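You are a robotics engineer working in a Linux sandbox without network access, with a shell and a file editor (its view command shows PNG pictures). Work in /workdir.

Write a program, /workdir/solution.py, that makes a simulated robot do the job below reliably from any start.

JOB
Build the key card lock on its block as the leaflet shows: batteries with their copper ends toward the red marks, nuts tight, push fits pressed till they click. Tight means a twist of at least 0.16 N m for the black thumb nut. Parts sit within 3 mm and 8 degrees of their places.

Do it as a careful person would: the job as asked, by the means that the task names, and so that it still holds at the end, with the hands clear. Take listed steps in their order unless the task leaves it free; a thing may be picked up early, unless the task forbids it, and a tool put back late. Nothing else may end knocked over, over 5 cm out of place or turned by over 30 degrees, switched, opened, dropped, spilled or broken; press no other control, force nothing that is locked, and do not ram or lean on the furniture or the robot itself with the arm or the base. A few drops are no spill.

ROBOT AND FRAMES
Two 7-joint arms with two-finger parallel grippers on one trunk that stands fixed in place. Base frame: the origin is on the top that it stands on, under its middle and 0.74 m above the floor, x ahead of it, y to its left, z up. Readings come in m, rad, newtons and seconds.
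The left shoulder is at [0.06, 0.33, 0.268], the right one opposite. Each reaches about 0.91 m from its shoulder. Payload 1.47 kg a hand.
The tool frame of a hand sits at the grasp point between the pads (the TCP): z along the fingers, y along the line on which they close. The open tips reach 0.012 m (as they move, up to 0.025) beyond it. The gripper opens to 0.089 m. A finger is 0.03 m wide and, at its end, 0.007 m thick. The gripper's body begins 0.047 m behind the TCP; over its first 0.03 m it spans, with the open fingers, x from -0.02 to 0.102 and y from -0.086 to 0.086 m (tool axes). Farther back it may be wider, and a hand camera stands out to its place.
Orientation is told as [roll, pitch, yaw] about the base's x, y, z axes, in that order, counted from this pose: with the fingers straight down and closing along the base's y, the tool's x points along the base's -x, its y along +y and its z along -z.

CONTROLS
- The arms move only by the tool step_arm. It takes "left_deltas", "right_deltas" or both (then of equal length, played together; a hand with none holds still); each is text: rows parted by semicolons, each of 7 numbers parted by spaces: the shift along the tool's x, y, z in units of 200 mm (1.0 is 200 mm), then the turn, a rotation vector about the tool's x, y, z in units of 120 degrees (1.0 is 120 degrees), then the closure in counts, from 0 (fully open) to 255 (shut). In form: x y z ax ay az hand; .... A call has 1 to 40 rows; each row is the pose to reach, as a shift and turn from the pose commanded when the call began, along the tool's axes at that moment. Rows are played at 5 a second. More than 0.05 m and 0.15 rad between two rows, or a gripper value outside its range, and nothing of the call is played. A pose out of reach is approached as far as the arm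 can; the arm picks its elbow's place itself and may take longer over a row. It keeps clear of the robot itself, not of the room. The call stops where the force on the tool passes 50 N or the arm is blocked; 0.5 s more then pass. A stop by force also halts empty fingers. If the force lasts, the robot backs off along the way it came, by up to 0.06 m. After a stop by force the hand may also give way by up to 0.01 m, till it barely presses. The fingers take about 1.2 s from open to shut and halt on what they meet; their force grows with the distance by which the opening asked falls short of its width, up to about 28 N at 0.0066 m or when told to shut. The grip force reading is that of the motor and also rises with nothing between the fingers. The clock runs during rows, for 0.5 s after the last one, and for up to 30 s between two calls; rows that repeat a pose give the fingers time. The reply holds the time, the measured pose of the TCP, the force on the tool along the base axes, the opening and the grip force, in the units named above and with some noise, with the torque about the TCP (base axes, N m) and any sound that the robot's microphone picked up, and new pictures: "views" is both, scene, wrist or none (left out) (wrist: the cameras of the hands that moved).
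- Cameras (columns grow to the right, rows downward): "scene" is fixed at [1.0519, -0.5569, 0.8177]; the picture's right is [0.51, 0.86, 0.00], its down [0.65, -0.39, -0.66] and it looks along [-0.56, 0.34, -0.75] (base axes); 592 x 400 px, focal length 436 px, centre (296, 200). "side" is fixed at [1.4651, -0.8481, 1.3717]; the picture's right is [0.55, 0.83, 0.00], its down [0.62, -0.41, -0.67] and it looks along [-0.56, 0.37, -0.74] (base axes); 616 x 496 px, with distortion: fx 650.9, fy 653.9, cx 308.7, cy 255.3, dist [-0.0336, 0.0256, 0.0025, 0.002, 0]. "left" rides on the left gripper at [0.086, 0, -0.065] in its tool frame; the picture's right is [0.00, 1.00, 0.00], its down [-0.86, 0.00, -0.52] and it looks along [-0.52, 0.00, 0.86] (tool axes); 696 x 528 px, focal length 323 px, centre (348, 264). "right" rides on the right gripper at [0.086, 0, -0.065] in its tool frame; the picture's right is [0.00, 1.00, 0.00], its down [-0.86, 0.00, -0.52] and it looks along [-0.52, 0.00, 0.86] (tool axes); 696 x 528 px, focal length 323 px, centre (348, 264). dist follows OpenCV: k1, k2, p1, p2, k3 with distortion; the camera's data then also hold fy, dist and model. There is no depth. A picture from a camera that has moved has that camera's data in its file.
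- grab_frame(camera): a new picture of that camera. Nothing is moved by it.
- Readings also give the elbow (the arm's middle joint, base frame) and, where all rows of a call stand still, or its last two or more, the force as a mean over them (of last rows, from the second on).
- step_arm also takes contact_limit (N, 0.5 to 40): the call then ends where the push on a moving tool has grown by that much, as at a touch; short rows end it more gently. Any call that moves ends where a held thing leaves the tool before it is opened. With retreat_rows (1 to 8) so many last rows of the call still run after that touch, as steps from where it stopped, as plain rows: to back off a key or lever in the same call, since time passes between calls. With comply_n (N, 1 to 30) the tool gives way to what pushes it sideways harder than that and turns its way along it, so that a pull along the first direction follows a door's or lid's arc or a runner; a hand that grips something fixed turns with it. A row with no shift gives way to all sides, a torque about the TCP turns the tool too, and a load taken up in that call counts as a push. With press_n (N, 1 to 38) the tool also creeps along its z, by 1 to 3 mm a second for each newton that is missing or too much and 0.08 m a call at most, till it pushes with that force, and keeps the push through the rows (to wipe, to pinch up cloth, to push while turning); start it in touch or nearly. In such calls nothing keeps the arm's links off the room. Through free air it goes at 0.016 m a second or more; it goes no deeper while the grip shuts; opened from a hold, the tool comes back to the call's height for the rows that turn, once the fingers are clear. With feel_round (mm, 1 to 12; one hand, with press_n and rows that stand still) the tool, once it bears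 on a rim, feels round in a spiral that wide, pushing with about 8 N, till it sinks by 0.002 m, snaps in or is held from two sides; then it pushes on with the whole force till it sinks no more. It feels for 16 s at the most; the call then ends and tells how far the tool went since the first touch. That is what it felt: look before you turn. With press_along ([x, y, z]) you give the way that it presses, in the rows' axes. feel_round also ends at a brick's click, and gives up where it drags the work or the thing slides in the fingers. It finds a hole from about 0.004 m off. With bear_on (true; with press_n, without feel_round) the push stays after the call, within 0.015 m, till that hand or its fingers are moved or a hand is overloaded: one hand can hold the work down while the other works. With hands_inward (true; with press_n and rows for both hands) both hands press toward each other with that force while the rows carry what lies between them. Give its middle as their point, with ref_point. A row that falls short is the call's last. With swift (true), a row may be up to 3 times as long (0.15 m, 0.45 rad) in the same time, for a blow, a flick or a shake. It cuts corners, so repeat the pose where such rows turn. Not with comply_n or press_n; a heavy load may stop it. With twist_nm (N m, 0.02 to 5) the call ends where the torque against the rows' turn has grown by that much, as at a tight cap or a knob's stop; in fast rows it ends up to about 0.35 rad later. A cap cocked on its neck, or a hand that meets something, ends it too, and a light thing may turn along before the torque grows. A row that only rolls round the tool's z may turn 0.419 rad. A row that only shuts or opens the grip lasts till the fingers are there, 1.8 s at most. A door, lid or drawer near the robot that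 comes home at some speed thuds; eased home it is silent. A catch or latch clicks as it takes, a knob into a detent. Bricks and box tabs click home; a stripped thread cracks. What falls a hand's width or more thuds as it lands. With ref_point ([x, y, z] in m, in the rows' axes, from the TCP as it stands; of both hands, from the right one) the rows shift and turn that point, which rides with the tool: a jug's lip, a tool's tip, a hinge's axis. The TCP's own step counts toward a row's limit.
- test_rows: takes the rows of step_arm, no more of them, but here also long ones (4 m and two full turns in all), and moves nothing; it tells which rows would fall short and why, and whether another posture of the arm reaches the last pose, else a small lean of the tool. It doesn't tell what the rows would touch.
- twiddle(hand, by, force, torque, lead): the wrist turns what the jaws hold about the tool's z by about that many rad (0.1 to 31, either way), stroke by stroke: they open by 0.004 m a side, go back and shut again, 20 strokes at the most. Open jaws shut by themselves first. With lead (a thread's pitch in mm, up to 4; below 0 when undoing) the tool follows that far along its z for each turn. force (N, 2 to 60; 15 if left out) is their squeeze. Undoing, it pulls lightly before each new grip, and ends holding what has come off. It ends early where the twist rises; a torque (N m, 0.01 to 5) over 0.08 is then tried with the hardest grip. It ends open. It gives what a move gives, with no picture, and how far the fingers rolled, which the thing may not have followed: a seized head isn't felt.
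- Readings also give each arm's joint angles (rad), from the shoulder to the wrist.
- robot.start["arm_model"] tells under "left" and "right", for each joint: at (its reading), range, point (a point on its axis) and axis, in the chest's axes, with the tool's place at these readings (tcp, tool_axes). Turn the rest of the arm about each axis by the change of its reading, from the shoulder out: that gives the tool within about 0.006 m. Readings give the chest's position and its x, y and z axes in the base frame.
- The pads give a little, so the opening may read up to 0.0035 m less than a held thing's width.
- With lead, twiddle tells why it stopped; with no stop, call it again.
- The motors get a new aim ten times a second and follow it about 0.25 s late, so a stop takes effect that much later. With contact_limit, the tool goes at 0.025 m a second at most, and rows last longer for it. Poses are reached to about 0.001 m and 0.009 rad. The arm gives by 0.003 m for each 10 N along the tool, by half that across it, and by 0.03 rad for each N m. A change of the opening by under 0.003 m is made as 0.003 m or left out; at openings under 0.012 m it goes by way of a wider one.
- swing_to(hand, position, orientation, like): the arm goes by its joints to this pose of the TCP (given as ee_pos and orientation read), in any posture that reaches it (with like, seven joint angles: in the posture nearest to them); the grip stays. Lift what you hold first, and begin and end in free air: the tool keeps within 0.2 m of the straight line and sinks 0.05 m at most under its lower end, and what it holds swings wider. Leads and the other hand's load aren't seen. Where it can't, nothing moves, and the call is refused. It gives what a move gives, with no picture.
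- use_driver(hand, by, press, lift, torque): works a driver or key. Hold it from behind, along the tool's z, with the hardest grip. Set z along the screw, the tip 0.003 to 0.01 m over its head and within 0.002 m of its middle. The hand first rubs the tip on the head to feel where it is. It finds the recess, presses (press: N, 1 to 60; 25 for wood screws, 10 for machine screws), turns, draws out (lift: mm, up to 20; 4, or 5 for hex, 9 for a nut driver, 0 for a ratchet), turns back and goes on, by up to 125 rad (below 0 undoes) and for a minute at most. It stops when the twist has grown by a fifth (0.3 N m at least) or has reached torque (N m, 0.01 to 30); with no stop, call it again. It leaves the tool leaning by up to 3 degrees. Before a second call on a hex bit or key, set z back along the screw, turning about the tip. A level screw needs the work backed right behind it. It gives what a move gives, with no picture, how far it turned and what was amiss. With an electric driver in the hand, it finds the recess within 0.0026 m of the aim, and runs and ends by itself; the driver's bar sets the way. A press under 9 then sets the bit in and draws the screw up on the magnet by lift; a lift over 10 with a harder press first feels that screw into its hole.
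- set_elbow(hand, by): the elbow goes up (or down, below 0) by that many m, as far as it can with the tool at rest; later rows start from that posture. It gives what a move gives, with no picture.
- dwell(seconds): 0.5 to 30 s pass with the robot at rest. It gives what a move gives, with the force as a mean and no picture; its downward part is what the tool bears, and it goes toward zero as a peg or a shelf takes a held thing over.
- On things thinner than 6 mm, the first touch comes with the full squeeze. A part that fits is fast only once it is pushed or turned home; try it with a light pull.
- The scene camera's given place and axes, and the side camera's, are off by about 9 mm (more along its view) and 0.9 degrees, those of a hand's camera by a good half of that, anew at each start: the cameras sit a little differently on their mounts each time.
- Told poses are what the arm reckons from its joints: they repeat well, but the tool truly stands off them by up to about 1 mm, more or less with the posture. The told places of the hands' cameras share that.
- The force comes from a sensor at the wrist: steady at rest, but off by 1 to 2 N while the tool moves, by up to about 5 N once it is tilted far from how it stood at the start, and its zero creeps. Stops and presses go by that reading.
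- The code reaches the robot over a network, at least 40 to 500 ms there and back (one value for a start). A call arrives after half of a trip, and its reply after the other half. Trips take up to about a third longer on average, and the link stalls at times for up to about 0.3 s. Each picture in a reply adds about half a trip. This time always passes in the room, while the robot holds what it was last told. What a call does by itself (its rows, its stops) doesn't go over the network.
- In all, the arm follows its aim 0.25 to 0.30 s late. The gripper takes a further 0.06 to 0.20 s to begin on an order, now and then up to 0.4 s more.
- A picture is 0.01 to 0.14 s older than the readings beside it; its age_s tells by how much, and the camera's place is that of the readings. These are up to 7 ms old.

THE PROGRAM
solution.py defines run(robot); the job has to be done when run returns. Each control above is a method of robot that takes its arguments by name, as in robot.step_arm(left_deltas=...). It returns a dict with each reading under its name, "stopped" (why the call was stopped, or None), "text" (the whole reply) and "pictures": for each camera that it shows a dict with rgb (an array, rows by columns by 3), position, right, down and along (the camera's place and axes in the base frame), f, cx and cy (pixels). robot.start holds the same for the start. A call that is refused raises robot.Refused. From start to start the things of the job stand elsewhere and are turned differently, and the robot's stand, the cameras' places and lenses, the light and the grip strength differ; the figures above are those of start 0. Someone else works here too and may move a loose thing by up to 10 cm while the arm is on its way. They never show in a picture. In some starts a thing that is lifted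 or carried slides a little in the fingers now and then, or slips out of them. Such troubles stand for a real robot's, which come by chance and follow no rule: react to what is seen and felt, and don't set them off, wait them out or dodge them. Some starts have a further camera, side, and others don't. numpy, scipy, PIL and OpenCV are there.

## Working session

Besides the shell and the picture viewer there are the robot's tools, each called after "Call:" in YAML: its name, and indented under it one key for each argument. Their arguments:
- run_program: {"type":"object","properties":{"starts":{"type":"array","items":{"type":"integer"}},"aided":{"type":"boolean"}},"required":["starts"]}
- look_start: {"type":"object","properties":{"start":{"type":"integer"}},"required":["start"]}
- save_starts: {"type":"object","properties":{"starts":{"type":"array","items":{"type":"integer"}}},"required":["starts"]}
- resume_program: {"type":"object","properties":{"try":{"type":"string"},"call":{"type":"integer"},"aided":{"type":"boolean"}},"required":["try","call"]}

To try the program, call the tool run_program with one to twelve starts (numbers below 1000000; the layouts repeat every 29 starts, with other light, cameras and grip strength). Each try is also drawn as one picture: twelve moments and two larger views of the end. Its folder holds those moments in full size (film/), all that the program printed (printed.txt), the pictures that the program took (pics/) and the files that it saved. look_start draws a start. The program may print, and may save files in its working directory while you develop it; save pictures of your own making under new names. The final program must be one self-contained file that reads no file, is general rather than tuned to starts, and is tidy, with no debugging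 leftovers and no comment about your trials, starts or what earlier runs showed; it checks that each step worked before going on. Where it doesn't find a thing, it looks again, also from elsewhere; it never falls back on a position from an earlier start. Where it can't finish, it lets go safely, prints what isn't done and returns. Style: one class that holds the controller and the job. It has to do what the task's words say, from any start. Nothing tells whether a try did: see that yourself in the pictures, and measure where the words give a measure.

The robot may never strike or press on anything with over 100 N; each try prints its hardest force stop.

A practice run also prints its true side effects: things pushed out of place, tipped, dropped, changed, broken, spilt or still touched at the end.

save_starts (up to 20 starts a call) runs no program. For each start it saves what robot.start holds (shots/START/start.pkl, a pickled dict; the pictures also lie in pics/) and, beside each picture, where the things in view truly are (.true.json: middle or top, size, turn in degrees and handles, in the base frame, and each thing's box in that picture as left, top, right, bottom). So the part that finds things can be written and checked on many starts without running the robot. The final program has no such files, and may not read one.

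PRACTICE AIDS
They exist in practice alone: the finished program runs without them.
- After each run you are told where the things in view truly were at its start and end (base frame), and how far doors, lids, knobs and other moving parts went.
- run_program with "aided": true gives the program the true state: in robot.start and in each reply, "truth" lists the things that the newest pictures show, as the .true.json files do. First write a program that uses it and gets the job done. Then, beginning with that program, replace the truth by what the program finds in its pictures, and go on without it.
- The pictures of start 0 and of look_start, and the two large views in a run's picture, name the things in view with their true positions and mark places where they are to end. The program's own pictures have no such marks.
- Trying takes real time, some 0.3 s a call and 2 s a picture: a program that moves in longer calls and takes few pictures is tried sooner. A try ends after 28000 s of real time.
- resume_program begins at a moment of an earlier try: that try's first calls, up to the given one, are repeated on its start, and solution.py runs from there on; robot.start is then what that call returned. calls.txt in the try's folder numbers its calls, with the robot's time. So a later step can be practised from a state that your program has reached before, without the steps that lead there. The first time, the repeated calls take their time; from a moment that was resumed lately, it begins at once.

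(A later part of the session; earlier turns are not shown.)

```bash
cd /workdir && sed -n 420,790p dev/s5_job.py
```

```text
            if judge(near, part.shape, part.frame, others, 0.002, 0).score < 0.75:
                self.forget(part)

    def find_parts(self):
        """Searches the mat for the parts as they lie ready."""
        views = self.survey()
        for name in EASIEST_SEEN_FIRST:
            shape = SHAPES[name]
            read_colours(views, self.things(), self.block)
            for match in search(views, ON_RESTS.get(name, shape), UPRIGHT, (self.block, *MAT), self.things(),
                                2 + 3 * self.missing(name), KINDS[name].yaws):
                taken = any(apart(shape, match.frame, part.frame) < shape.radius for part in self.loose(name))
                if self.missing(name) and match.score > 0.55 and not taken:
                    self.add_part(name, match.frame)

    def possible(self, name, found):
        """Those of the matches of a lost part that don't lie inside something else, the best first."""
        shape, scene, hollow = SHAPES[name], without_rests(self.obstacles(), name), 0.03 * (name == 'cover')
        found = [match for match in found if clearance(scene, [(shape, match.frame)]) > -0.004 - hollow and all(
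            apart(shape, match.frame, part.frame) > 0.01 for part in self.parts if part.name == name)]
        return sorted(found, key=lambda match: -merit(name, match))

    def matches(self, name, views, area, raised_areas):
        """Where the views may show a lost part: on the mat, level on one of the raised areas, or askew."""
        others, poses = self.things(), LIES[name] + [UPRIGHT] * bool(tilt_of(LIES[name][0]) > 0.05)
        if not views:
            return []
        read_colours(views, without_rests(others, name), self.block)
        found = [match for frame in poses
                 for match in search(views, SHAPES[name], frame, area, others, 3, yaws_alike(name, frame))]
        read_colours(views, [], self.block)
        for top, level in raised_areas:
            found += search(views, SHAPES[name], raised(poses[0], level), top, others, 2, yaws_alike(name, poses[0]))
        for view in views:
            read_strangeness(view, others, self.block)
        for frame in [match.frame for match in self.possible(name, found)[:3]] + rough_poses(views, name, area, 8):
            found += refined(views, name, frame, others)
        return self.possible(name, found)

    def part_guesses(self, name, attempt):
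        """Poses near which to look for a lost part: where it was last, and then where a survey seems to show it."""
        if name in self.last_seen:
            yield self.last_seen[name]
        tops = [((frame, *zip(shape.low[:2], shape.high[:2])), level) for shape, frame in self.things()
                if shape is BLOCK or shape is SHAPES['cover']
                for level in ((0.042, 0.052) if shape is BLOCK else [frame[2, 3] + shape.high[2] - MAT_TOP])]
        area, tried = (self.block, *(MAT + 0.01 * max(0, attempt - 2) * np.array(BOTH))), []
        for match in self.matches(name, self.survey(attempt), area, tops):
            if len(tried) < 4 and all(apart(SHAPES[name], match.frame, frame) > 0.05 for frame in tried):
                tried.append(match.frame)
                yield match.frame

    def inspect(self, name, guess):
        """Looks round a pose from three sides, and gives the best matches of a lost part there."""
        point = apply(guess, SHAPES[name].centre) * (1, 1, 0) + (0, 0, MAT_TOP)
        levels = np.array([0.034, 0.041, 0.048, 0.056, 0.064, 0.074])
        levels = levels[distances(self.things(), point + np.outer(levels, (0, 0, 1))) < 0.02]
        views = [view for angle in (0, 2.1, 4.2) for view in self.look_at(
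            point + (0, 0, 0.05 * bool(len(levels))), 0.21, 0.135, 0.5 * np.array([np.cos(angle), np.sin(angle), 0]))]
        return self.matches(name, views, around(point, 0.11), [(around(point, 0.035), level) for level in levels])[:3]

    def find_again(self, name, attempt):
        """Looks for a lost part; the longer that takes, the poorer a match will do."""
        found = []
        for count, guess in enumerate(self.part_guesses(name, attempt)):
            found = self.possible(name, found + self.inspect(name, guess))
            if found and merit(name, found[0]) > 1.05 - 0.05 * count - 0.02 * attempt:
                return self.add_part(name, found[0].frame)

    def set_block(self, frame):
        """Takes on a new measure of the block. If it has slid, so has the board with all that lies on it."""
        before, after = (flat(*block[:2, 3], 0, yaw_of(block)) for block in (self.block, frame))
        slide = after @ inv(before) if gap(before, after) @ np.array([1, 0.3]) > 0.004 else np.eye(4)
        for part in self.parts:
            if part is not self.held:
                part.frame = (slide if part.seat is None else frame @ inv(self.block)) @ part.frame
        self.block, self.rests = frame, [(rest, slide @ place) for rest, place in self.rests]

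    def measure_block(self, views):
        """Measures the block afresh. It is taken to have slid only if it shows much better elsewhere."""
        level, others = flat(*self.block[:2, 3], MAT_TOP, yaw_of(self.block)), self.things()[1:]
        best = fit(views, BLOCK, level, others, ON_BLOCK)
        for span, enough in ((0.012, 0.65), (0.1, 0.55)):
            if views and best.share < enough:
                start = seek(views[0], BLOCK, level, others, span, 2 * span)
                found = fit(views, BLOCK, start, others, ON_BLOCK, windows=(6, 4, 2.5, 1.5, 1))
                best = found if found.share > max(0.6, best.share + 0.15) else best
        if best.share > 0.5:
            self.set_block(best.frame)

    def confirm(self, part, between_fingers):
        """Takes a close look at a loose part, which may have been moved, and gives its pose.

        Between the fingers, only some of the part shows. A pose has to show the better, the farther off it is."""
        view, others, shape, frame = self.look(), self.things(part), part.shape, part.frame
        low = ground_gap(shape, frame) < 0.02
        read_colours([view], without_rests(others, part.name) if low else [], self.block)
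        best = max((judge([view], shape, frame, others, span, 26 * span) for span in (0.001, 0.004)),
                   key=lambda match: match.score - 12 * apart(shape, match.frame, frame))
        area = around(apply(frame, shape.centre), np.clip(1.5 * shape.radius, 0.02, 0.11))
        alike = np.inf if between_fingers else yaws_alike(part.name, frame)
        for match in search([view], shape, frame, area, others, 3, alike)[:int(low)]:
            best = match if match.score > best.score + 0.1 and match.share > best.share + 0.03 else best
        if best.score < (0.36 if between_fingers else 0.6) or apart(shape, best.frame, frame) > 0.008:
            self.lose(part, 'is not where it was')
        return best.frame

    def measure_held(self, view):
        """Measures how far the held part has slid along the fingers and tipped between them."""
        part, tool, others = self.held, self.tool(), self.things(self.held)
        edges = visible_edges(view, part.shape, part.frame, others, most=250)
        if len(edges.points) > 12:
            slides = np.arange(-3, 8, 0.5)[:, None] * MM * tool[:3, 2]
            start = pose(slides[edge_scores(edges, part.frame, slides, 1)[0].argmax()]) @ part.frame
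            sigmas = (0.3 * MM, 0, 2 * MM, 0, 0.01, 0.01 * (part.name == 'cover'))
            found = fit([view], part.shape, start, others, sigmas, tool @ pose(apply(part.in_hand, part.grip.centre)),
                        (2.5, 1.5, 1))
            slide = (apply(found.frame, part.grip.centre) - apply(part.frame, part.grip.centre)) @ tool[:3, 2]
            if found.share > 0.4:
                part.frame = pose(-slide * tool[:3, 2] * (abs(slide) < 1.1 * MM)) @ found.frame
                part.in_hand = inv(tool) @ part.frame

    def measure_seated(self, part):
        self.arm.opening = 0.06
        self.play([raised(self.arm.aim, 0.015)] * 4)
        view = self.look()
        self.measure_block([view])
        found = fit([view], part.shape, part.frame, self.things(part), (0.002, 0.002, 0, 0, 0, 0.05))
        if found.share > 0.5:
            part.frame = found.frame

    # ------------------------------------------------------------ handling

    def approach(self, part, plan):
        """The way of the open fingers down to a part, from a height at which they clear whatever lies on the mat."""
        tool = part.frame @ plan.grasp
        near = pose(0.028 * way_up(tool)) @ tool
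        return raised(near, max(0.002, CRUISE - 0.014 - outline(riding(self.load(), near))[:, 2].min())), near, tool

    def reach_round(self, part, plan):
        """Lowers the open fingers round a part, and tells whether they got there without touching anything."""
        above, near, tool = self.approach(part, plan)
        return self.move(above) and self.play(line(above, near) + line(near, tool) + [tool], contact_limit=6)

    def hover(self, part, plan):
        self.use(plan.hand)
        self.arm.opening = plan.grip.width + plan.slack
        self.travel(self.approach(part, plan)[0])

    def take(self, part, plan):
        if not self.reach_round(part, plan):
            self.cramped.add(part.name)
            self.lose(part, 'has something in the way of the fingers')
        if apart(part.shape, self.confirm(part, True), part.frame) > 0.003:
            self.lose(part, 'has been moved')
        if abs(self.set_opening(plan.grip.width - 0.012) - plan.grip.width) > 2.5 * MM:
            self.lose(part, 'was missed by the fingers')
        part.grip, part.in_hand = plan.grip, squeezed(plan.grip, inv(self.tool()) @ part.frame)
        part.home, self.held = self.tool() @ part.in_hand, part
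        self.move(raised(self.arm.aim, 0.022), 0.008)

    def release(self, slack=SLACK / 2):
        self.held = None
        self.set_opening(float(self.reading('gripper_width')) + slack)
        self.move(pose(0.025 * way_up(self.arm.aim)) @ self.arm.aim, 0.01)

    def let_go(self):
        """Frees the hand; what it still holds is set down gently at its home, which is where it was taken."""
        part = self.held
        if part:
            tool = part.home @ inv(part.in_hand)
            self.travel(raised(tool, 0.03))
            self.move(raised(tool, -0.002), 0.004, contact_limit=3)
            part.frame = part.home
        self.release(SLACK / 3)

    def touch(self, tool, beyond=0.002):
        """Comes down to this pose with the closed fingertips till they touch, and tells how high above it that is."""
        self.arm.opening, above = 0.0, raised(tool, 0.018)
        if gap(self.arm.aim, above) @ np.array([5, 1]) < 0.45:
            self.play(line(self.arm.aim, above, 0.008) + [above] * 4)
        else:
            self.travel(above)
        self.move(raised(tool, -beyond), 0.003, contact_limit=3)
        return self.tool()[2, 3] - tool[2, 3]

    def drag(self, part):
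        """Slides a hemmed-in part toward free room, with the slanted fingertips on its rear edge, if that can be done."""
        scene, middle, options = self.obstacles(part), apply(part.frame, part.shape.centre), []
        top = outline([(part.shape, part.frame)])[:, 2].max()

        def room(shift):
            margin = np.min((MAT - apply(inv(self.block), middle + shift)[:2, None]) * BOTH)
            return min(clearance(scene, [(part.shape, pose(shift) @ part.frame)]), margin)

        for yaw, length in product(yaw_of(part.frame) + np.arange(0, 360, 30) * DEG, (0.012, 0.024)):
            way = np.array([np.cos(yaw), np.sin(yaw), 0])
            rooms = [room(way * length * share) for share in (0, 0.3, 0.6, 1)]
            ray = way @ part.frame[:3, :3]
            behind = 1.003 - min(1, cast(part.shape, part.shape.centre - ray, ray[None])[0][0])
            point = (middle - way * behind) * (1, 1, 0) + (0, 0, top)
            for side in BOTH if min(rooms) >= min(0, rooms[0]) and rooms[-1] > rooms[0] + 0.003 else []:
                tool = tips_on(point - 0.003 * way - (0, 0, MM), yaw + np.pi * (side > 0), side * 30 * DEG)
                cost = max(self.effort(self.hand, at, 0, scene) for at in (raised(tool, 0.003), pose(way * length) @ tool))
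                options.append((cost - 300 * rooms[-1], tool, pose(way * length)))
        cost, tool, shift = min(options, key=lambda option: option[0], default=(np.inf, None, None))
        if cost < np.inf:
            self.touch(tool, 0.008)
            self.press(8, line(self.arm.aim, shift @ self.arm.aim, 0.002))
            self.move(raised(self.arm.aim, 0.02), 0.005)
            part.frame = shift @ part.frame
            self.lose(part, 'had to be slid clear')

    def choose(self, name, seat):
        """The nearest loose part of a kind that can be taken straight to this seat, and the plan for that.

        If there is none, or if the nearest one lies in the way of the others, that one, without a plan."""
        place = raised(self.block @ seat, KINDS[name].sprung)
        parts = sorted(self.loose(name), key=lambda part: apart(part.shape, part.frame, place))
        if not parts:
            raise RuntimeError(f'the {name} is not to be seen')
        for part in parts:
            plan = self.plan_seat(part, seat)
            if plan or clearance([(part.shape, part.frame)], [(part.shape, place)]) < 0:
                return part, plan
        return parts[0], None

    def fetch(self, name, seat):
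        """Picks up a part of a kind with a grip that suits this seat, unless it is a battery that has fallen into it.

        If no grip suits both places, the part is first set down elsewhere or slid clear of its neighbours."""
        for _ in range(3):
            part, direct = self.choose(name, seat)
            part.goal = inv(self.block) @ direct.place if direct else seat
            if not direct and name == 'battery' and unlike(name, part.frame, raised(self.block @ seat, 0.005)) < 0.3:
                return part
            plan = direct or self.plan_halt(part, seat)
            if plan is None or name in self.cramped:
                self.cramped.discard(name)
                self.drag(part)
            if plan is None:
                self.lose(part, 'cannot be gripped where it seems to lie')
            self.hover(part, plan)
            planned, part.frame = part.frame, self.confirm(part, False)
            if name == 'nut' or gap(part.frame, planned)[1] < 0.2:
                self.take(part, plan)
                if not direct:
                    part.home = plan.place
                    self.let_go()
                    self.lose(part, 'had to be set down for a better grip')
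                return part
        raise RuntimeError(f'the {name} does not lie still')

    def seat_now(self, part):
        """Where a part belongs: the spindle goes where the follower lies, and the lever where the spindle stands."""
        seat = self.block @ part.goal
        for under in self.parts:
            if (under.name, part.name) in (('follower', 'spindle'), ('spindle', 'lever')) and under.seat is not None:
                return under.frame @ inv(self.block @ under.seat) @ seat
        return seat

    def height(self, part):
        return (apply(part.frame, part.shape.centre) - apply(self.seat_now(part), part.shape.centre))[2]

    def over(self, part, height, aside=(0, 0), turn=0.0):
        """The tool's pose that puts the held part this high over its seat."""
        seat = self.seat_now(part)
        offset = pose(seat[:3, 3] + self.block[:3, :3] @ (*aside, height), (0, 0, turn)) @ pose(-seat[:3, 3])
        return offset @ seat @ inv(part.in_hand)

    def line_up(self, part):
        """Holds a part just over its seat and measures both. The cover would hide the block, so it stays aside."""
        self.travel(self.over(part, part.kind.entry + 0.012, (0, -0.11 if part.name == 'cover' else 0)))
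        view = self.look()
        self.measure_held(view)
        self.measure_block([view])
        self.move(self.over(part, part.kind.entry + 0.012))
        self.move(self.over(part, part.kind.entry + 0.004))

    def insert(self, part):
        """Lowers a part till it touches. While it catches on its seat, it is tried along a spiral round the spot where
        it got deepest. A push fit that is held over its button is pressed home in the same grip."""
        kind = part.kind
        pushed = kind.button is not None and not kind.sprung and np.hypot(*(kind.button - part.grip.centre)[:2]) < 0.015
        middle, count, presses, lowest = np.zeros(2), 0, 0, np.inf
        for attempt in range(60):
            radius = 0.4 * MM * np.sqrt(count)
            aside = middle + radius * np.array([np.cos(count * GOLDEN_ANGLE), np.sin(count * GOLDEN_ANGLE)])
            turn = (count % 3 - 1) * 0.4 * radius / part.shape.radius
            if attempt:
                self.play([raised(self.arm.aim, 0.002), *[self.over(part, self.height(part) + 0.002, aside, turn)] * 2])
            if attempt % 6 == 5:
                self.measure_held(self.look())
            self.move(self.over(part, -0.003, aside, turn), 0.004 if self.height(part) > 0.03 else 0.002, contact_limit=3)
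            height = self.height(part)
            if height < kind.entered + min(0.1 * count, 1.5) * MM:
                if not pushed or self.push_home() or self.height(part) < 0.002:
                    return
                presses += 1
            if height < lowest - 0.8 * MM:
                middle, count = aside, 0
            count, lowest = count + 1, min(lowest, height)
            if count > 40 or presses > 3:
                break
        raise RuntimeError(f'the {part.name} keeps catching on its seat')

    def push_home(self):
        """Presses harder and harder till it clicks, eases off again, and tells whether it clicked."""
        for force in (12, 21, 30, 38):
            if not self.clicked:
                self.press(force)
        self.ease()
        return self.clicked

    def poke(self, part):
        """Presses a push fit with the closed fingertips, unless they feel that it lies too high."""
        button = apply(part.frame, part.shape.centre) + self.block[:3, :3] @ (part.kind.button - part.shape.centre)
        scene, options = self.obstacles(part), []
        for yaw, lean in product(range(0, 360, 180 if part.name == 'battery' else 90), (0, 10, 20, 30)):
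            tool = tips_on(button, yaw_of(self.block) + yaw * DEG, lean * DEG)
            options.append((self.effort(self.hand, raised(tool, 0.001), 0, scene) + 3 * lean * DEG, tool))
        cost, tool = min(options, key=lambda option: option[0])
        if cost < np.inf:
            if self.touch(tool) < 0.0075:
                self.push_home()
            self.move(raised(self.arm.aim, 0.025))

    def screw_down(self, part):
        """Runs a nut down its thread, centring the fingers on it now and then, and tells whether it came tight."""
        self.press(4)
        start, rolled, stalls, blanks = self.tool()[:3, 3], 0.0, 0, 0
        for _ in range(12):
            self.note(self.robot.twiddle(hand=self.hand, by=11, force=20, torque=0.25, lead=PITCH / MM))
            rolled += float(self.reply['text'].partition('fingers rolled:')[2].partition('\n')[0] or 0)
            stalled, blank = (words in (self.reply['stopped'] or '') for words in ('torque asked for', 'on nothing'))
            stalls, blanks = stalls + stalled, blanks + blank
            if blanks > 1 or (stalled and (rolled > 0.8 * THREAD or stalls > 2)):
                return stalled
            self.set_opening(part.grip.width + 0.01)
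            sunk = PITCH * min(rolled, THREAD) / (2 * np.pi)
            self.move(pose(start - (0, 0, sunk), pointing(yaw_of(self.tool()) + np.pi)), 0.003)
        return False

    def straighten(self, lever):
        """Sets the lever, which hangs on its loose spindle, square and upright, with the play behind it taken up."""
        lever.frame = self.block @ lever.seat @ DROOP
        plan = self.plan(lever, [lever.frame])
        if plan:
            self.hover(lever, plan)
            self.measure_block([self.look()])
            if self.reach_round(lever, plan):
                self.set_opening(plan.grip.width - 0.006)
                upright = self.block @ lever.seat @ pose((0, 1.5 * MM, 0)) @ plan.grasp
                self.play(line(self.arm.aim, upright, 0.001, 0.01) + [upright] * 2)
            self.release()

    def mount(self, name, seat):
        part, fast, self.clicked = self.fetch(name, seat), False, False
        if self.held:
            self.line_up(part)
            self.insert(part)
            self.held = None
            fast = self.screw_down(part) if name == 'nut' else part.kind.button is None
            self.release(part.kind.slack)
        part.frame = self.seat_now(part)
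        if part.kind.button is not None and not self.clicked:
            self.poke(part)
        if not (fast or self.clicked):
            self.lose(part, 'did not come fast')
        part.seat = part.goal
        return part
```

```bash
cd /workdir && cat dev/s2_kit.py
```

```text
# ---------------------------------------------------------------- the kit and the gripper

MAT = (-0.395, 0.395), (-0.235, 0.085)
MAT_TOP = 0.008
BOTH = (-1, 1)
GOLDEN_ANGLE = 137.5 * DEG
STUDS = (-149.1, 39)
PITCH = 0.8 * MM
THREAD = 6 * 2 * np.pi
DROOP = pose((0, -2.5 * MM, 0.8 * MM), (6 * DEG, 0, 0))

BLOCK = make_shape([
    box(-179.4, 179.4, -47.35, 47.35, 0, 39.9, 'wood', 0.3), box(-157.8, 157.8, -25, 25, 39.9, 43.2, 'plate', 0.6),
    *rim(-140.2, -14.3, 23.6, 3.5, 43.2, 47, 'plate', 0.5), *rim(16.2, 27.85, 15.2, 2.7, 43.2, 50.05, 'black', 2),
    *rim(46.2, 67.85, 18.9, 2.5, 43.2, 47.5, 'plate'), cylinder(2, 99, 0, 16.3, 43.2, 46.7, 'plate'),
    *[cylinder(2, -2, 16 * side, 2.7, 43.2, 49.9, 'brass') for side in BOTH],
    *[cylinder(2, 78.6, 7.15 * side, 1.9, 43.2, 54.8, 'plate') for side in BOTH],
    *[cylinder(2, x, 0, 4.4, 43.2, 71, 'plate') for x in STUDS],
    *[cylinder(2, x, 0, 2.35, 71, 84.5, 'steel') for x in STUDS], cylinder(2, 138, 0, 2.95, 43.2, 82.4, 'steel')])

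SHAPES = {
    'holder': make_shape([
        box(-59.3, 59.3, -19.5, 19.5, 0, 3.7, 'black'), box(-2, 2, -19.5, 19.5, 0, 15.1, 'black'),
        box(-59.3, 59.3, -0.9, 0.9, 0, 10, 'black'), box(54.7, 59.3, -19.5, 19.5, 15.1, 15.4, 'red'),
        *[box(54.7 * end, 59.3 * end, -19.5, 19.5, 0, 15.1, 'black') for end in BOTH],
        *[box(x0, x1, 17.2 * side, 19.5 * side, 0, 10.3, 'black') for side in BOTH
          for x0, x1 in ((-59.3, -41), (-16.4, 16.4), (41, 59.3))],
        *[box(x - dx, x + dx, 9.05 * side - dy, 9.05 * side + dy, 3.7, top, paint) for side in BOTH
          for x in (-16.1, 41) for dx, dy, top, paint in ((8, 4.35, 3.75, 'red'), (4, 1, 3.8, 'white'),
                                                          (1, 4, 3.8, 'white'))],
        *[box(x - 3.5, x + 3.5, 8.05 * side, 10.05 * side, 3.7, 3.8, 'white') for side in BOTH
          for x in (-43.2, 13.9)]]),
    'battery': make_shape([
        cylinder(0, 0, 7.1, 6.85, -24.8, 10, 'blue'), cylinder(0, 0, 7.1, 6.85, 10, 22.3, 'copper'),
        cylinder(0, 0, 7.1, 6.7, 22.3, 23.05, 'blue', 0.3), cylinder(0, 0, 7.1, 2.5, 23.05, 24.8, 'steel', 0)]),
    'reader': make_shape([
        box(-17.9, 17.9, -20.9, 20.9, 8.2, 9.8, 'green'), box(-14.9, 4.6, -10.85, 10.85, 9.8, 20.6, 'steel'),
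        box(8.5, 13.5, -12, 12, 2, 8.2, 'black', 0),
        *[box(x - 2.5, x + 2.5, 14 * side, 18 * side, 9.8, 11, 'black') for side in BOTH for x in (-10.6, -1.6)]]),
    'motor': make_shape([
        box(-7.9, 7.9, -16, 16, 0, 3.2, 'orange'), box(-7.95, 7.95, -16, -4.1, 3.2, 17.5, 'orange'),
        box(-7, 7, -4.1, 15, 3.2, 14.8, 'steel', 0.2)]),
    'follower': make_shape([
        cylinder(2, 0, 0, 12.8, 0, 13, 'brass'), box(-23.8, -11.5, -3.85, 3.85, 5, 13, 'brass', 2),
        box(-4.1, 4.1, -4.1, 4.1, -0.02, 13.02, 'hole', 0.5)]),
    'spindle': make_shape([box(-4, 4, -4, 4, 0, 50.1, 'steel'), cylinder(2, 0, 0, 8.3, 22.4, 26.1, 'steel')]),
    'cover': make_shape([
        box(-161.9, 161.9, -28.85, 28.85, 0, 34.1, 'bronze'), box(-79.9, 9.8, -21.8, 21.8, 34, 34.5, 'black'),
        cylinder(2, -35, 0, 5.85, 34, 34.55, 'white'), box(-73, -70.8, -9, 9, 34, 34.55, 'green'),
        *[cylinder(2, x, 0, radius, 34, 34.12, 'black') for x, radius in zip((*STUDS, 99, 138), (3.3, 3.3, 6.5, 3.9))]]),
    'nut': make_shape([cylinder(2, 0, 0, 11.15, 0, 11.2, 'grey'), cylinder(2, 0, 0, 9.1, 11.2, 13.7, 'grey')]),
    'turn': make_shape([cylinder(2, 0, 0, 12.85, 0, 8.9, 'steel'), box(-12.55, 12.55, -3.25, 3.25, 8.9, 22.5, 'steel')]),
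    'lever': make_shape([cylinder(2, 0, 0, 11.9, 0, 19, 'steel'), cylinder(2, 0, 0, 10, 19, 42.3, 'steel'),
                         cylinder(1, 0, 33, 9, -107.2, 0, 'steel')]),
}

# the wooden rests on which some parts lie ready, in the frames of these parts
RESTS = {
    'battery': make_shape([box(15 * end, 23 * end, 7.8 * side, 10.7 * side, 0, 3, 'pine', 0.1)
                           for end in BOTH for side in BOTH]),
    'reader': make_shape([box(x - 3, x + 3, -15, 15, 0, 8, 'pine', 0.1) for x in (-14.3, 3.7)]),
    'spindle': make_shape([box(-10.7, 10.7, -10.7, 10.7, 0, 18, 'pine')]),
    'lever': make_shape([box(-15, 15, -99, -87, 0, 24, 'pine', 0.1)]),
}
ON_RESTS = {name: make_shape(SHAPES[name].solids + rest.solids) for name, rest in RESTS.items()}


def without_rests(scene, name):
    return [(shape, frame) for shape, frame in scene if shape is not RESTS.get(name)]


# the room behind the block that is left to the leaflet on its stand, in the block's frame
LEAFLET = make_shape([box(-420, 420, 100 + 0.56 * z, 440, z - 8, z + 22, 'white') for z in range(0, 270, 30)], 25 * MM)
COLUMN = make_shape([cylinder(2, 0, 0, 70, 0, 330, 'white')], 15 * MM)


def grip(closing, *bounds, spin=None, cost=0):
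    """The pads meet the faces of a box that lie across the closing axis; they may be spun about a round axis."""
    low, high = np.sort(np.reshape(bounds, (3, 2))).T * MM
    half = (high - low) / 2 * (1 - np.eye(3)[closing])
    patch = np.stack(np.meshgrid(*(np.linspace(-size, size, 7 if size else 1) for size in half)), -1).reshape(-1, 3)
    return SimpleNamespace(centre=(low + high) / 2, width=(high - low)[closing], closing=np.eye(3)[closing],
                           patch=patch, spin=None if spin is None else np.eye(3)[spin], cost=cost)


def kind(seats, floor, entry, entered, grips, spare, button=None, alike=(2, 1), sprung=0, slack=9, lean=61):
    """How a kind of part goes on.

    The fingertips stay above floor. The part can first meet its seat when it is entry above it, and it has found
    its way in once it is less than entered above it. The spare grips only serve to right a part or to free it.
    A push fit is pressed at its button, and springs may hold it up by sprung till then. alike is an axis and the
    number of turns about it after which the part is the same. To let go of it, the fingers open by slack.
    At the seat, the tool slants by less than lean."""
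    return SimpleNamespace(seats=[pose(np.array(seat) * MM) for seat in seats], grips=grips, spare=spare, floor=floor * MM,
                           entry=entry * MM, entered=entered * MM, button=button and np.array(button) * MM,
                           alike=[rot(np.eye(3)[alike[0]] * 2 * np.pi * k / alike[1]) for k in range(alike[1])],
                           yaws=alike[1] if alike[0] == 2 else 1, sprung=sprung * MM, slack=slack * MM, lean=lean * DEG)


# in the order of the leaflet
KINDS = {
    'holder': kind([(-77, 0, 43.2)], floor=5, entry=4, entered=2.4, button=(0, 0, 15.1),
                   grips=[grip(1, -12, 12, -19.6, 19.6, 7, 15)],
                   spare=[grip(0, -2, 2, -12, 12, 12, 15, cost=2), grip(2, -2, 2, -17, 17, 0, 15.1),
                          *(grip(1, 44 * end, 58 * end, -19.6, 19.6, 7, 15) for end in BOTH)]),
    'battery': kind([(-77 + x, y, 47) for y in (-9.05, 9.05) for x in (-28.4, 28.4)], floor=-3, entry=12, entered=8.5,
                    button=(0, 0, 13.6), alike=(0, 24), sprung=7.5, slack=5,
                    grips=[grip(1, -7, 7, -6.9, 6.9, 7, 7, spin=0)], spare=[grip(0, -24.8, 24.8, -1.5, 1.5, 5.5, 8.5)]),
    'reader': kind([(11, 0, 42)], floor=3.8, entry=8, entered=6.7, button=(0, 0, 20.6),
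                   grips=[grip(1, 4, 18, -20.9, 20.9, 7, 9.8)],
                   spare=[grip(1, -14, 4, -10.85, 10.85, 14, 20), grip(0, -14.9, 4.6, -10, 10, 14, 20),
                          grip(1, -18, -4, -20.9, 20.9, 8, 10)]),
    'motor': kind([(57, 0, 43.2)], floor=6, entry=5, entered=1.9, button=(0, -9, 17.5),
                  grips=[grip(1, -7, 7, -16, 16, 9, 15)],
                  spare=[grip(1, -7, 7, -16, 16, 0, 8), grip(0, -7.95, 7.95, -15, -3, 2, 16)]),
    'follower': kind([(99, 0, 43.2)], floor=4.5, entry=7, entered=1, grips=[grip(1, 0, 0, -12.9, 12.9, 6, 13)],
                     spare=[grip(1, 0, 0, -12.9, 12.9, 1, 12, spin=2), grip(2, -10, 10, -10, 10, 0, 13)]),
    'spindle': kind([(99, 0, 43.2)], floor=15, entry=14, entered=4, alike=(2, 4),
                    grips=[grip(axis, -4, 4, -4, 4, 32, 50) for axis in (0, 1)],
                    spare=[grip(1, 0, 0, -8.3, 8.3, 22.4, 26.1, spin=2), grip(2, -3, 3, -3, 3, 0, 50.5, cost=4)]),
    'cover': kind([(0, 0, 40)], floor=8, entry=55, entered=1.2, grips=[grip(1, -12, 12, -29, 29, 14, 32)],
                  spare=[grip(1, -12, 12, -29, 29, 2, 20), grip(2, -12, 12, -29, 29, 0, 34)]),
    'nut': kind([(x, 0, 74) for x in STUDS], floor=3.5, entry=11, entered=6.5, alike=(2, 12), lean=1,
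                grips=[grip(1, 0, 0, -10.9, 10.9, 5, 11.5, spin=2)],
                spare=[grip(1, 0, 0, -10.9, 10.9, 0, 6, spin=2), grip(2, -8, 8, -8, 8, 0, 13.7)]),
    'turn': kind([(138, 0, 74.5)], floor=10.5, entry=9, entered=5, button=(0, 0, 22.5), alike=(2, 2),
                 grips=[grip(1, -12, 12, -4, 4, 13, 23)], spare=[grip(0, -12.8, 12.8, -2, 2, 3, 20)]),
    'lever': kind([(99, 0, 74.5)], floor=6, entry=20, entered=8, button=(0, 0, 42.3), lean=91,
                  grips=[grip(0, -8.8, 8.8, y - 12, y + 12, 33, 33, spin=1, cost=cost) for y, cost in ((-29, 0), (-60, 3))],
                  spare=[grip(1, 0, 0, -11.9, 11.9, 2, 14)]),
}
EASIEST_SEEN_FIRST = 'cover', 'holder', 'lever', 'battery', 'reader', 'motor', 'follower', 'nut', 'turn', 'spindle'


def ground_gap(shape, frame):
    return apply(frame, shape.outline)[:, 2].min() - MAT_TOP


def on_mat(shape, frame):
    return raised(frame, -ground_gap(shape, frame))


def lie(name, up):
    """The pose in which a part rests on the bare mat with this direction of its own upward."""
    turned = pose(turn=Rotation.align_vectors([(0, 0, 1)], [up])[0].as_matrix()) @ pose(-SHAPES[name].centre)
    return on_mat(SHAPES[name], turned)


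# how parts can lie when they are off their rests or have fallen over, the most upright first
UPWARD = {
    'holder': [(0, 0, 1), (0, 1, 0), (0, -1, 0)], 'reader': [(0.23, 0, 0.97), (0.97, 0, -0.25), (0, 0, -1)],
    'motor': [(0, 0, 1), (1, 0, 0), (-1, 0, 0), (0, -0.14, -1)], 'follower': [(0, 0, 1), (-1, 0, 0), (0, 0, -1)],
    'spindle': [(0, 0, 1), (1, 0, 0)], 'nut': [(0, 0, 1), (1, 0, 0), (0, 0, -1)], 'turn': [(0, 0, 1), (0, 0.82, -0.58)],
    'cover': [(0, 0, 1), (0, 1, 0), (0, -1, 0), (0, 0, -1)], 'lever': [(0, 0.24, 0.97), (1, 0.02, 0), (-1, 0.02, 0), (0, 0, -1)]}
LIES = {name: [lie(name, up) for up in UPWARD.get(name, [(0, 0, 1)])] for name in KINDS}


def settled(name, frame):
    """A part's pose, turned about its middle into the nearest of the ways in which it can lie."""
    ups = [frame[:3, :3] @ alike @ rest[2, :3] for rest in LIES[name] for alike in KINDS[name].alike]
    turn = Rotation.align_vectors([(0, 0, 1)], [max(ups, key=lambda up: up[2])])[0].as_matrix()
    middle = apply(frame, SHAPES[name].centre)
    return pose(middle, turn) @ pose(-middle) @ frame


def toppling(name, rest, up):
    """Poses between a way to lie and another upward direction, from which a part topples into that way to lie."""
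    axis = np.cross(rest[2, :3], up)
    for angle in np.array([15, 25, 35, 45]) * DEG if abs(up @ rest[2, :3]) < 0.75 else []:
        frame = lie(name, rot(angle * axis / np.linalg.norm(axis)) @ rest[2, :3])
        points = apply(frame, SHAPES[name].outline)
        if points[points[:, 2].argmin()] @ np.cross(frame[:3, :3] @ axis, (0, 0, 1)) < -MM:
            yield frame


def better_lies(name, frame, near_side):
    """Poses in which to set down a part so that it comes to lie more upright than it does, the best first.

    A fallen lever is rolled instead, till that side is up which the hand can get at on the block."""
    up = frame[2, :3]
    if name == 'lever':
        ways = [(near_side, 0.02, 0), (0, 0, -1)] * bool(max(up[2], up[0] * near_side) < 0.9)
        return [lie(name, way) for way in ways if up @ way < 0.9]
    return [halt for rest in LIES[name] if rest[2, 2] > up[2] + 0.02 for halt in (rest, *toppling(name, rest, up))]


def yaws_alike(name, frame):
    """In how many turns about the vertical a part that lies so looks the same."""
    return KINDS[name].yaws if abs(frame[2, 2]) > 0.99 else 1


FULL_OPENING = 0.0888
CAMERA = pose((0.086, 0, -0.065), np.array([[0, -0.855, -0.518], [1, 0, 0], [0, -0.518, 0.855]]))
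CAMERA_LEAN = 31.2 * DEG


def tip_reach(opening):
    """How far the fingertips, which swing on links, stand beyond the tool's point at this opening."""
    return np.sqrt(0.055 ** 2 - (opening / 2 - 0.009) ** 2) - 0.0296


@lru_cache(maxsize=None)
def gripper_shape(opening_mm):
    y, tip = opening_mm / 2, tip_reach(opening_mm * MM) / MM
    solids = [box(-29, 30, -53, 53, -150, -45, 'white'), box(72, 108, -16, 16, -97, -62, 'black')]
    for s in BOTH:
        solids += [box(-15, 15, s * y, s * (y + 7), tip - 38, tip, 'black'),
                   box(-9, 9, s * (y + 7), s * (y + 12.5), tip - 40, tip - 9, 'black'),
                   box(-15, 15, s * y, s * (y + 22), tip - 70, tip - 36, 'black'),
                   box(-9, 9, s * y, s * (y + 50), tip - 80, tip - 54, 'black')]
    return make_shape(solids, 5 * MM)
```

```bash
cd /workdir && cat dev/s4_arm.py; cat dev/xdev.py; cat /tmp/x1.py
```

```text
# ---------------------------------------------------------------- the arms

STRETCHED = 0.40


def make_arm(start, hand):
    model, chest = start['arm_model'][hand], pose(start['chest position'], np.array(start['chest axes']).T)
    axes = np.array(model['axis']) @ chest[:3, :3].T
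    tool = pose(model['tcp'], Rotation.from_matrix(np.array(model['tool_axes']).T).as_matrix())
    return SimpleNamespace(at=np.array(model['at']), limits=np.array(model['range']), tool=chest @ tool,
                           points=apply(chest, model['point']), axes=axes / np.linalg.norm(axes, axis=1)[:, None])


def forward(arm, joints):
    """The tool's pose, and the point and axis of each joint."""
    turn, shift, points, axes = np.eye(3), np.zeros(3), [], []
    for point, axis, change in zip(arm.points, arm.axes, joints - arm.at):
        points.append(turn @ point + shift)
        axes.append(turn @ axis)
        turn = turn @ rot(axis * change)
        shift = points[-1] - turn @ point
    return pose(shift, turn) @ arm.tool, np.array(points), np.array(axes)


def posture(arm, tool):
    """Joint angles for this pose of the tool with the elbow straight up, or None if it is out of reach."""
    out = tool[:3, 3] - 0.247 * tool[:3, 2] - arm.points[0]
    if np.linalg.norm(out) > 0.79:
        return None
    joints = np.array([np.arctan2(out[1], out[0]) * arm.axes[0, 2], 0.3, 0, 1.7, 0, 1.1, 0])
    here, _, axes = forward(arm, joints)
    joints[6] = np.arctan2(np.cross(here[:3, 0], tool[:3, 0]) @ axes[6], here[:3, 0] @ tool[:3, 0])
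    for _ in range(25):
        here, points, axes = forward(arm, joints)
        error = np.r_[tool[:3, 3] - here[:3, 3], 0.3 * rotvec(tool @ inv(here))]
        if np.linalg.norm(error) < 0.1 * MM:
            joints[6] = wrap(joints[6])
            return joints
        slopes = np.vstack([np.cross(axes, here[:3, 3] - points).T, 0.3 * axes.T]) * (1, 1, 0, 1, 1, 1, 1)
        step = slopes.T @ np.linalg.solve(slopes @ slopes.T + 1e-5 * np.eye(6), error)
        joints = joints + step * min(1.0, 0.5 / np.abs(step).max())
        joints[3] = max(joints[3], STRETCHED + 0.05)
    return None


def within_reach(arm, tool):
    """This pose, drawn toward the shoulder as far as it has to be."""
    for share in np.arange(0, 0.5, 0.015):
        nearer = pose(share * (arm.points[0] - tool[:3, 3]) * (1, 1, 0)) @ tool
        if posture(arm, nearer) is not None:
            return nearer
    raise RuntimeError('a place is out of reach')


def strain(arm, joints):
    """How awkward a posture is: 0 if it is easy, infinite if a joint is at its end.

    The last joint is never quite at its end, since the arm can swing its elbow aside to help it."""
    if joints is None:
        return np.inf
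    room = np.minimum(joints - arm.limits[:, 0], arm.limits[:, 1] - joints)
    if room[:6].min() < 0.12:
        return np.inf
    stretch, straight_wrist = max(0.0, 0.45 / (joints[3] - STRETCHED) - 0.7), max(0.0, 0.3 - abs(joints[5]))
    return stretch + straight_wrist + max(0.0, 0.6 - room.min()) + 8 * max(0.0, 0.15 - room[6])


def link_points(arm, joints):
    """Points along the middle of the arm's links beyond the shoulder; the links are about 0.05 thick round them."""
    tool, points, _ = forward(arm, joints)
    chain = [*points[[1, 3, 5, 6]], apply(tool, (0, 0, -0.16))]
    return np.vstack([np.linspace(a, b, 10) for a, b in zip(chain, chain[1:])])[5:]


def pointing(yaw, lean=0.0):
    """The tool's axes when it points down and then leans toward its camera."""
    return rot((0, 0, yaw)) @ DOWN @ rot((0, lean, 0))


def tips_on(point, yaw, lean):
    """The tool's pose in which the closed fingertips, or their lower edge if they lean, rest on a point."""
    return pose(point, pointing(yaw, lean)) @ pose((0.015 * np.sign(lean), 0, -tip_reach(0)))


def line(start, end, step=0.035, turn=0.12):
    distance, angle = gap(start, end)
    count = max(1, int(np.ceil(max(distance / step, angle / turn))))
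    return [between(start, end, k / count) for k in range(1, count + 1)]


def way_up(tool):
    """The most upward direction in which the fingers can leave a thing that lies between them.

    If one finger is under the thing, they have to draw back instead, and twice as far."""
    up = np.array([0, 0, 1]) - tool[2, 1] * tool[:3, 1]
    return up / np.linalg.norm(up) if up[2] > 0.1 else -2 * tool[:3, 2]


def grasp_axes(grip):
    """The ways in which the tool may be turned in a grip, in the part's frame."""
    if grip.spin is None:
        across, closings = np.roll(grip.closing, 1), [grip.closing, -grip.closing]
    else:
        across, closings = grip.spin, [rot(grip.spin * angle) @ grip.closing for angle in np.arange(0, 360, 15) * DEG]
    return [np.array([across, closing, np.cross(across, closing)]).T @ rot((0, angle, 0))
            for closing in closings for angle in np.arange(0, 360, 7.5) * DEG]


def best_hold(shape, grip, axes, floors):
    """The tool's pose on a part that gives the pads the best hold, and how good that hold is.

    The fingers keep clear of what juts out beside the gripped faces, and above the floors. Each floor is the part's
    pose and the height that the fingertips have to keep there."""
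    aside, depth = np.arange(-12, 13)[:, None] * MM, np.arange(0, 30, 0.25) * MM
    juts = (shape.outline - grip.centre) @ axes
    juts = juts[np.abs(np.abs(juts[:, 1]) - grip.width / 2 - 0.012) < 0.011]
    deepest = np.where(np.abs(juts[:, 0] - aside) < 0.0158, juts[:, 2], 1).min(1, initial=1, keepdims=True)
    tips, free = grip.centre + aside[..., None] * axes[:, 0] + depth[:, None] * axes[:, 2], depth < deepest - 1.5 * MM
    for frame, height in floors:
        dip = np.abs(frame[2, :3] @ axes[:, :2]) @ (0.015, grip.width / 2 + 0.012)
        free &= apply(frame, tips)[..., 2] - dip >= height
    if not free.any():
        return None, 0.0
    tips = tips[free]
    (aside, _, depth), patch = ((tips - grip.centre) @ axes).T, grip.patch @ axes
    inside = np.minimum(0.015 - np.abs(patch[:, :1] - aside), depth - patch[:, 2:])
    quality = np.clip(inside / 0.003, 0, 1).mean(0)
    best = np.argmax(quality - 8 * np.abs(aside) - 2 * np.abs(depth - 0.009))
    return pose(tips[best] - axes[:, 2] * tip_reach(grip.width), axes), quality[best]


def gripper_room(scene, tool, opening):
    """How far the gripper stays from a scene; below zero also if it dips into the mat."""
    gripper = [(gripper_shape(round(opening / MM)), tool)]
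    points = outline(gripper)
    behind = np.maximum(0, -(points - tool[:3, 3]) @ tool[:3, 2])
    return clearance(scene, gripper) if (points[:, 2] - 0.1 * behind).min() > MAT_TOP else -1.0


def squeezed(grip, in_hand):
    """A part's pose in the hand once the fingers have centred it and turned it flat against the pads."""
    if grip.spin is None:
        closing = in_hand[:3, :3] @ grip.closing
        turn = np.cross(closing, (0, np.sign(closing[1]), 0))
    else:
        axis = in_hand[:3, :3] @ grip.spin
        turn = np.cross(axis, axis * (1, 0, 1))
    centre = apply(in_hand, grip.centre)
    return pose(centre * (1, 0, 1), turn) @ pose(-centre) @ in_hand


# ================================================================ dev only
import pickle, os, time, functools
np.set_printoptions(precision=2, suppress=True, linewidth=200)
TRUE_NAMES = {'battery holder': 'holder', 'lock battery': 'battery', 'card reader module': 'reader', 'clutch motor': 'motor',
              'brass follower': 'follower', 'square spindle': 'spindle', 'lock cover': 'cover', 'black thumb nut': 'nut',
              'privacy turn': 'turn', 'lever handle': 'lever'}
LOG = open('dev.txt', 'a', buffering=1)


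def print(*a, _p=print, **k):
    _p(*a, file=LOG)


def log(*a):
    print(*a, file=LOG)


class Spy:
    def __init__(s, robot, count=0):
        s.robot, s.count, s.start, s.truth = robot, count, robot.start, robot.start.get('truth')
        s.Refused = robot.Refused

    def __getattr__(s, name):
        def call(**kw):
            try: r = getattr(s.robot, name)(**kw)
            except s.Refused as e:
                log('    REFUSED', name, e, str(kw)[:300]); raise
            s.count += 1
            if r.get('truth'): s.truth = r['truth']
            open('log.txt', 'a').write(f'#### {s.count} {name} {str(kw)[-330:]}\n' + r['text'] + '\n')
            extra = [l for l in r['text'].split('\n') if l and not l.startswith(('left_', 'right_', 'chest', 'time_s', 'left joints', 'right joints', 'stops so far'))]
            if name != 'grab_frame' and extra:
                log(f'    [{s.count} {name}]', ' | '.join(extra).replace("the force on the tool changed by as much as was asked; the commanded pose now lies on the row's line, as far along as the tool got", 'TOUCH')[:420])
            return r
        return call


def things_of(truth):
    return truth['things'] if isinstance(truth, dict) else (truth or [])


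def true_frame(t, shape):
    f = flat(*t['centre'], t['yaw'] * DEG) @ pose(-shape.centre)
    f[2, 3] = MAT_TOP
    return f


def show(frame, ref=np.eye(4)):
    d = inv(ref) @ frame
    return '(%.2f %.2f %.2f | %.2f %.2f %.2f)' % (*d[:3, 3] / MM, *rotvec(d) / DEG)


def shape_name(shape):
    return 'block' if shape is BLOCK else next((k for k, v in SHAPES.items() if v is shape), None) or next(('rest_' + k for k, v in RESTS.items() if v is shape), 'other')


DEV, DONE = SimpleNamespace(d=None), set()
plain_fit = fit


def fit(views, shape, frame, others=(), sigmas=ON_TABLE, about=None, windows=(4, 2.5, 1.5, 1)):
    found = plain_fit(views, shape, frame, others, sigmas, about, windows)
    d = DEV.d
    import sys
    who = sys._getframe(1).f_code.co_name
    if who in ('judge', 'fitted', '<listcomp>'): return found
    log(f'    {d.robot.count} {who} {shape_name(shape)} moved', show(found.frame, frame), 'share %.2f' % found.share, 'at', show(found.frame, d.block) if d.block is not None and shape is not BLOCK else show(found.frame))
    return found


class Dev(LockBuilder):
    def __init__(s, robot, state=None):
        DEV.d = s
        if state:
            vars(s).update(pickle.load(open(state, 'rb')))
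            s.robot = Spy(robot, s.count)
            for p in s.parts: p.shape, p.kind = SHAPES[p.name], KINDS[p.name]
            s.rests = [(RESTS[n], f) for n, f in s.rests]
            return
        super().__init__(Spy(robot))

    def from_truth(s):
        for t in things_of(s.robot.start['truth']):
            if t['name'] == 'lock test block':
                s.block = true_frame(t, BLOCK)
            elif t['name'] in TRUE_NAMES:
                n = TRUE_NAMES[t['name']]
                f = true_frame(t, SHAPES[n])
                s.parts.append(SimpleNamespace(name=n, shape=SHAPES[n], kind=KINDS[n], frame=f, seat=None))
                if n in RESTS: s.rests.append((RESTS[n], f))

    def look(s):
        import sys
        v = super().look(); who = sys._getframe(1).f_code.co_name
        bare = lambda p: {k: x for k, x in vars(p).items() if k not in ('shape', 'kind')}
        rec = dict(who=who, call=s.robot.count, hand=s.hand, camera=v.camera, told=v.told, f=v.f, centre=v.centre, tool=s.tool(), width=float(s.reading('gripper_width')),
                   block=s.block, truth=s.robot.truth, parts=[bare(p) for p in s.parts], held=s.held and bare(s.held), rests=[(shape_name(a)[5:], f) for a, f in s.rests], time=s.reply['time_s'])
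        pickle.dump(rec, open('views.pkl', 'ab'))
        cv2.imwrite(f'v{s.robot.count:03d}.png', np.clip(v.rgb, 0, 255).astype(np.uint8)[:, :, ::-1])
        if s.held: s.tell(s.held, 'HELD ' + who, s.tool())
        return v

    def audit(s):
        """true things that no believed part stands for"""
        for t in things_of(s.robot.truth):
            n = TRUE_NAMES.get(t['name'])
            if n and s.block is not None and not any(p.name == n and np.linalg.norm(np.array(t['centre']) - apply(p.frame, p.shape.centre)) < 0.006 for p in s.parts):
                log('    UNKNOWN', n, apply(inv(s.block), t['centre']) / MM, 'yaw %.0f' % (wrap(t['yaw'] * DEG - yaw_of(s.block)) / DEG), 'tilt', t['tilt'], 'size', t['size'])

    def find_parts(s):
        t = time.process_time(); super().find_parts()
        s.robot.grab_frame(camera='scene')
        log('SURVEY', '%.0f s cpu' % (time.process_time() - t), len(s.parts)); s.audit()

    def inspect(s, name, guess):
        t = time.process_time(); ms = super().inspect(name, guess)
        log('INSPECT', name, 'call', s.robot.count, 'guess', show(guess, s.block), '%.0f s cpu' % (time.process_time() - t), *['%.2f/%.2f' % (m.share, m.score) for m in ms], ms and show(ms[0].frame, s.block))
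        pickle.dump(dict(name=name, guess=guess, call=s.robot.count), open('inspect.pkl', 'ab'))
        if ms: s.tell(SimpleNamespace(name=name, frame=ms[0].frame, shape=SHAPES[name]))
        return ms

    def forget(s, part):
        log('    FORGET', part.name); super().forget(part)

    def drag(s, part):
        log('DRAG', part.name, show(part.frame, s.block)); super().drag(part)

    def find_again(s, name, attempt):
        super().find_again(name, attempt); s.audit()

    mishaps = 0

    def mount(s, name, seat):
        s.checkpoint(f'{s.robot.count}_{name}')
        try:
            return super().mount(name, seat)
        except RuntimeError as e:
            log('TROUBLE', e, 'at call', s.robot.count, 'tool', show(s.tool(), s.block), 'q', s.reading('joint angles'))
            s.robot.grab_frame(camera='scene'); s.audit(); s.look()
            s.mishaps += 1
            if s.mishaps > s.most or s.reply['time_s'] > s.longest: raise TimeoutError
            raise

    most, longest = 4, 1500

    def confirm(s, part, least):
        r = super().confirm(part, least)
        log('    confirm', show(r, part.frame))
        if not least: s.tell(SimpleNamespace(name=part.name, frame=r, shape=part.shape))
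        return r

    def checkpoint(s, name):
        s.count = s.robot.count
        st = {k: v for k, v in vars(s).items() if k not in ('robot', 'troubles')}
        st['rests'] = [(shape_name(a)[5:], f) for a, f in s.rests]
        pickle.dump(st, open(f'cp_{name}.pkl', 'wb'))
        log(f'CHECKPOINT {name} call {s.count}')

    def tell(s, part, label='TRUE', axes=None):
        axes = s.block if axes is None else axes
        for t in things_of(s.robot.truth):
            if TRUE_NAMES.get(t['name']) == part.name and np.linalg.norm(np.array(t['centre']) - apply(part.frame, part.shape.centre)) < 0.016 + 0.03 * (part.name not in ('battery',)):
                log('   ', label, part.name, 'off by', ((t['centre'] - apply(part.frame, part.shape.centre)) @ axes[:3, :3] / MM).round(1), 'yaw %.0f' % (wrap(t['yaw'] * DEG - yaw_of(part.frame)) / DEG), 'tilt', t['tilt'])

    def where(s, label):
        p = s.held
        at = show(p.frame, s.seat_now(p) if hasattr(p, 'goal') else s.block) if p else 'tip ' + str(apply(inv(s.block) @ s.tool(), (0, 0, tip_reach(0))) / MM)
        log('   ', label, at, 'F', s.reading('force'), 'M', s.reading('moment'), 'w %.1f' % (s.reading('gripper_width') / MM))

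    def plan(s, part, *a, **k):
        t = time.process_time(); p = super().plan(part, *a, **k)
        if p: log(f'PLAN {part.name} {p.hand} cost {p.cost:.2f} lean {slant((part.frame @ p.grasp)[:3, 2]) / DEG:.0f}/{slant((p.place @ p.grasp)[:3, 2]) / DEG:.0f} x-axis', (inv(s.block) @ p.place @ p.grasp)[:3, 0], 'tip', apply(p.grasp, (0, 0, tip_reach(p.grip.width))) / MM, 'slack %.0f' % (p.slack / MM), '%.1f s' % (time.process_time() - t), 'at %.0f s' % s.reply['time_s'])
        else: log('PLAN none', part.name)
        return p

    def press(s, force, *k):
        r = super().press(force, *k); s.where(f'press {force}'); return r

    def move(s, target, step=0.03, **k):
        r = super().move(target, step, **k)
        if not r: s.where('touch')
        return r

    def take(s, part, plan):
        super().take(part, plan); log('    taken w %.1f' % (s.reading('gripper_width') / MM), s.reading('grip_force'), 'q', s.reading('joint angles'))

    def measure_seated(s, part):
        r = super().measure_seated(part); s.tell(part); return r

    def straighten(s, part):
        super().straighten(part); s.move(raised(s.arm.aim, 0.03)); s.robot.grab_frame(camera='scene'); s.final()

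    def final(s):
        T = things_of(s.robot.truth); b = [t for t in T if t['name'] == 'lock test block']; out = []
        for t in T * bool(b):
            n = TRUE_NAMES.get(t['name'])
            if n:
                c = apply(inv(true_frame(b[0], BLOCK)), t['centre']); d = min((c - apply(f, SHAPES[n].centre) for f in KINDS[n].seats), key=np.linalg.norm) / MM
                out.append('%s %.1f %.1f %.1f y%d t%d' % (n, *d, t['yaw'] - b[0]['yaw'], t['tilt']))
        log('FINAL', ' | '.join(out))

    def calibrate_camera(s):
        super().calibrate_camera(); log('CAL', s.hand, show(s.arm.correction), 'block', show(s.block))

def run(robot):
    import traceback
    try:
        d = Dev(robot); d.run(); log('END', d.reply['time_s'])
    except Exception:
        log(traceback.format_exc()); print('EXC')
```

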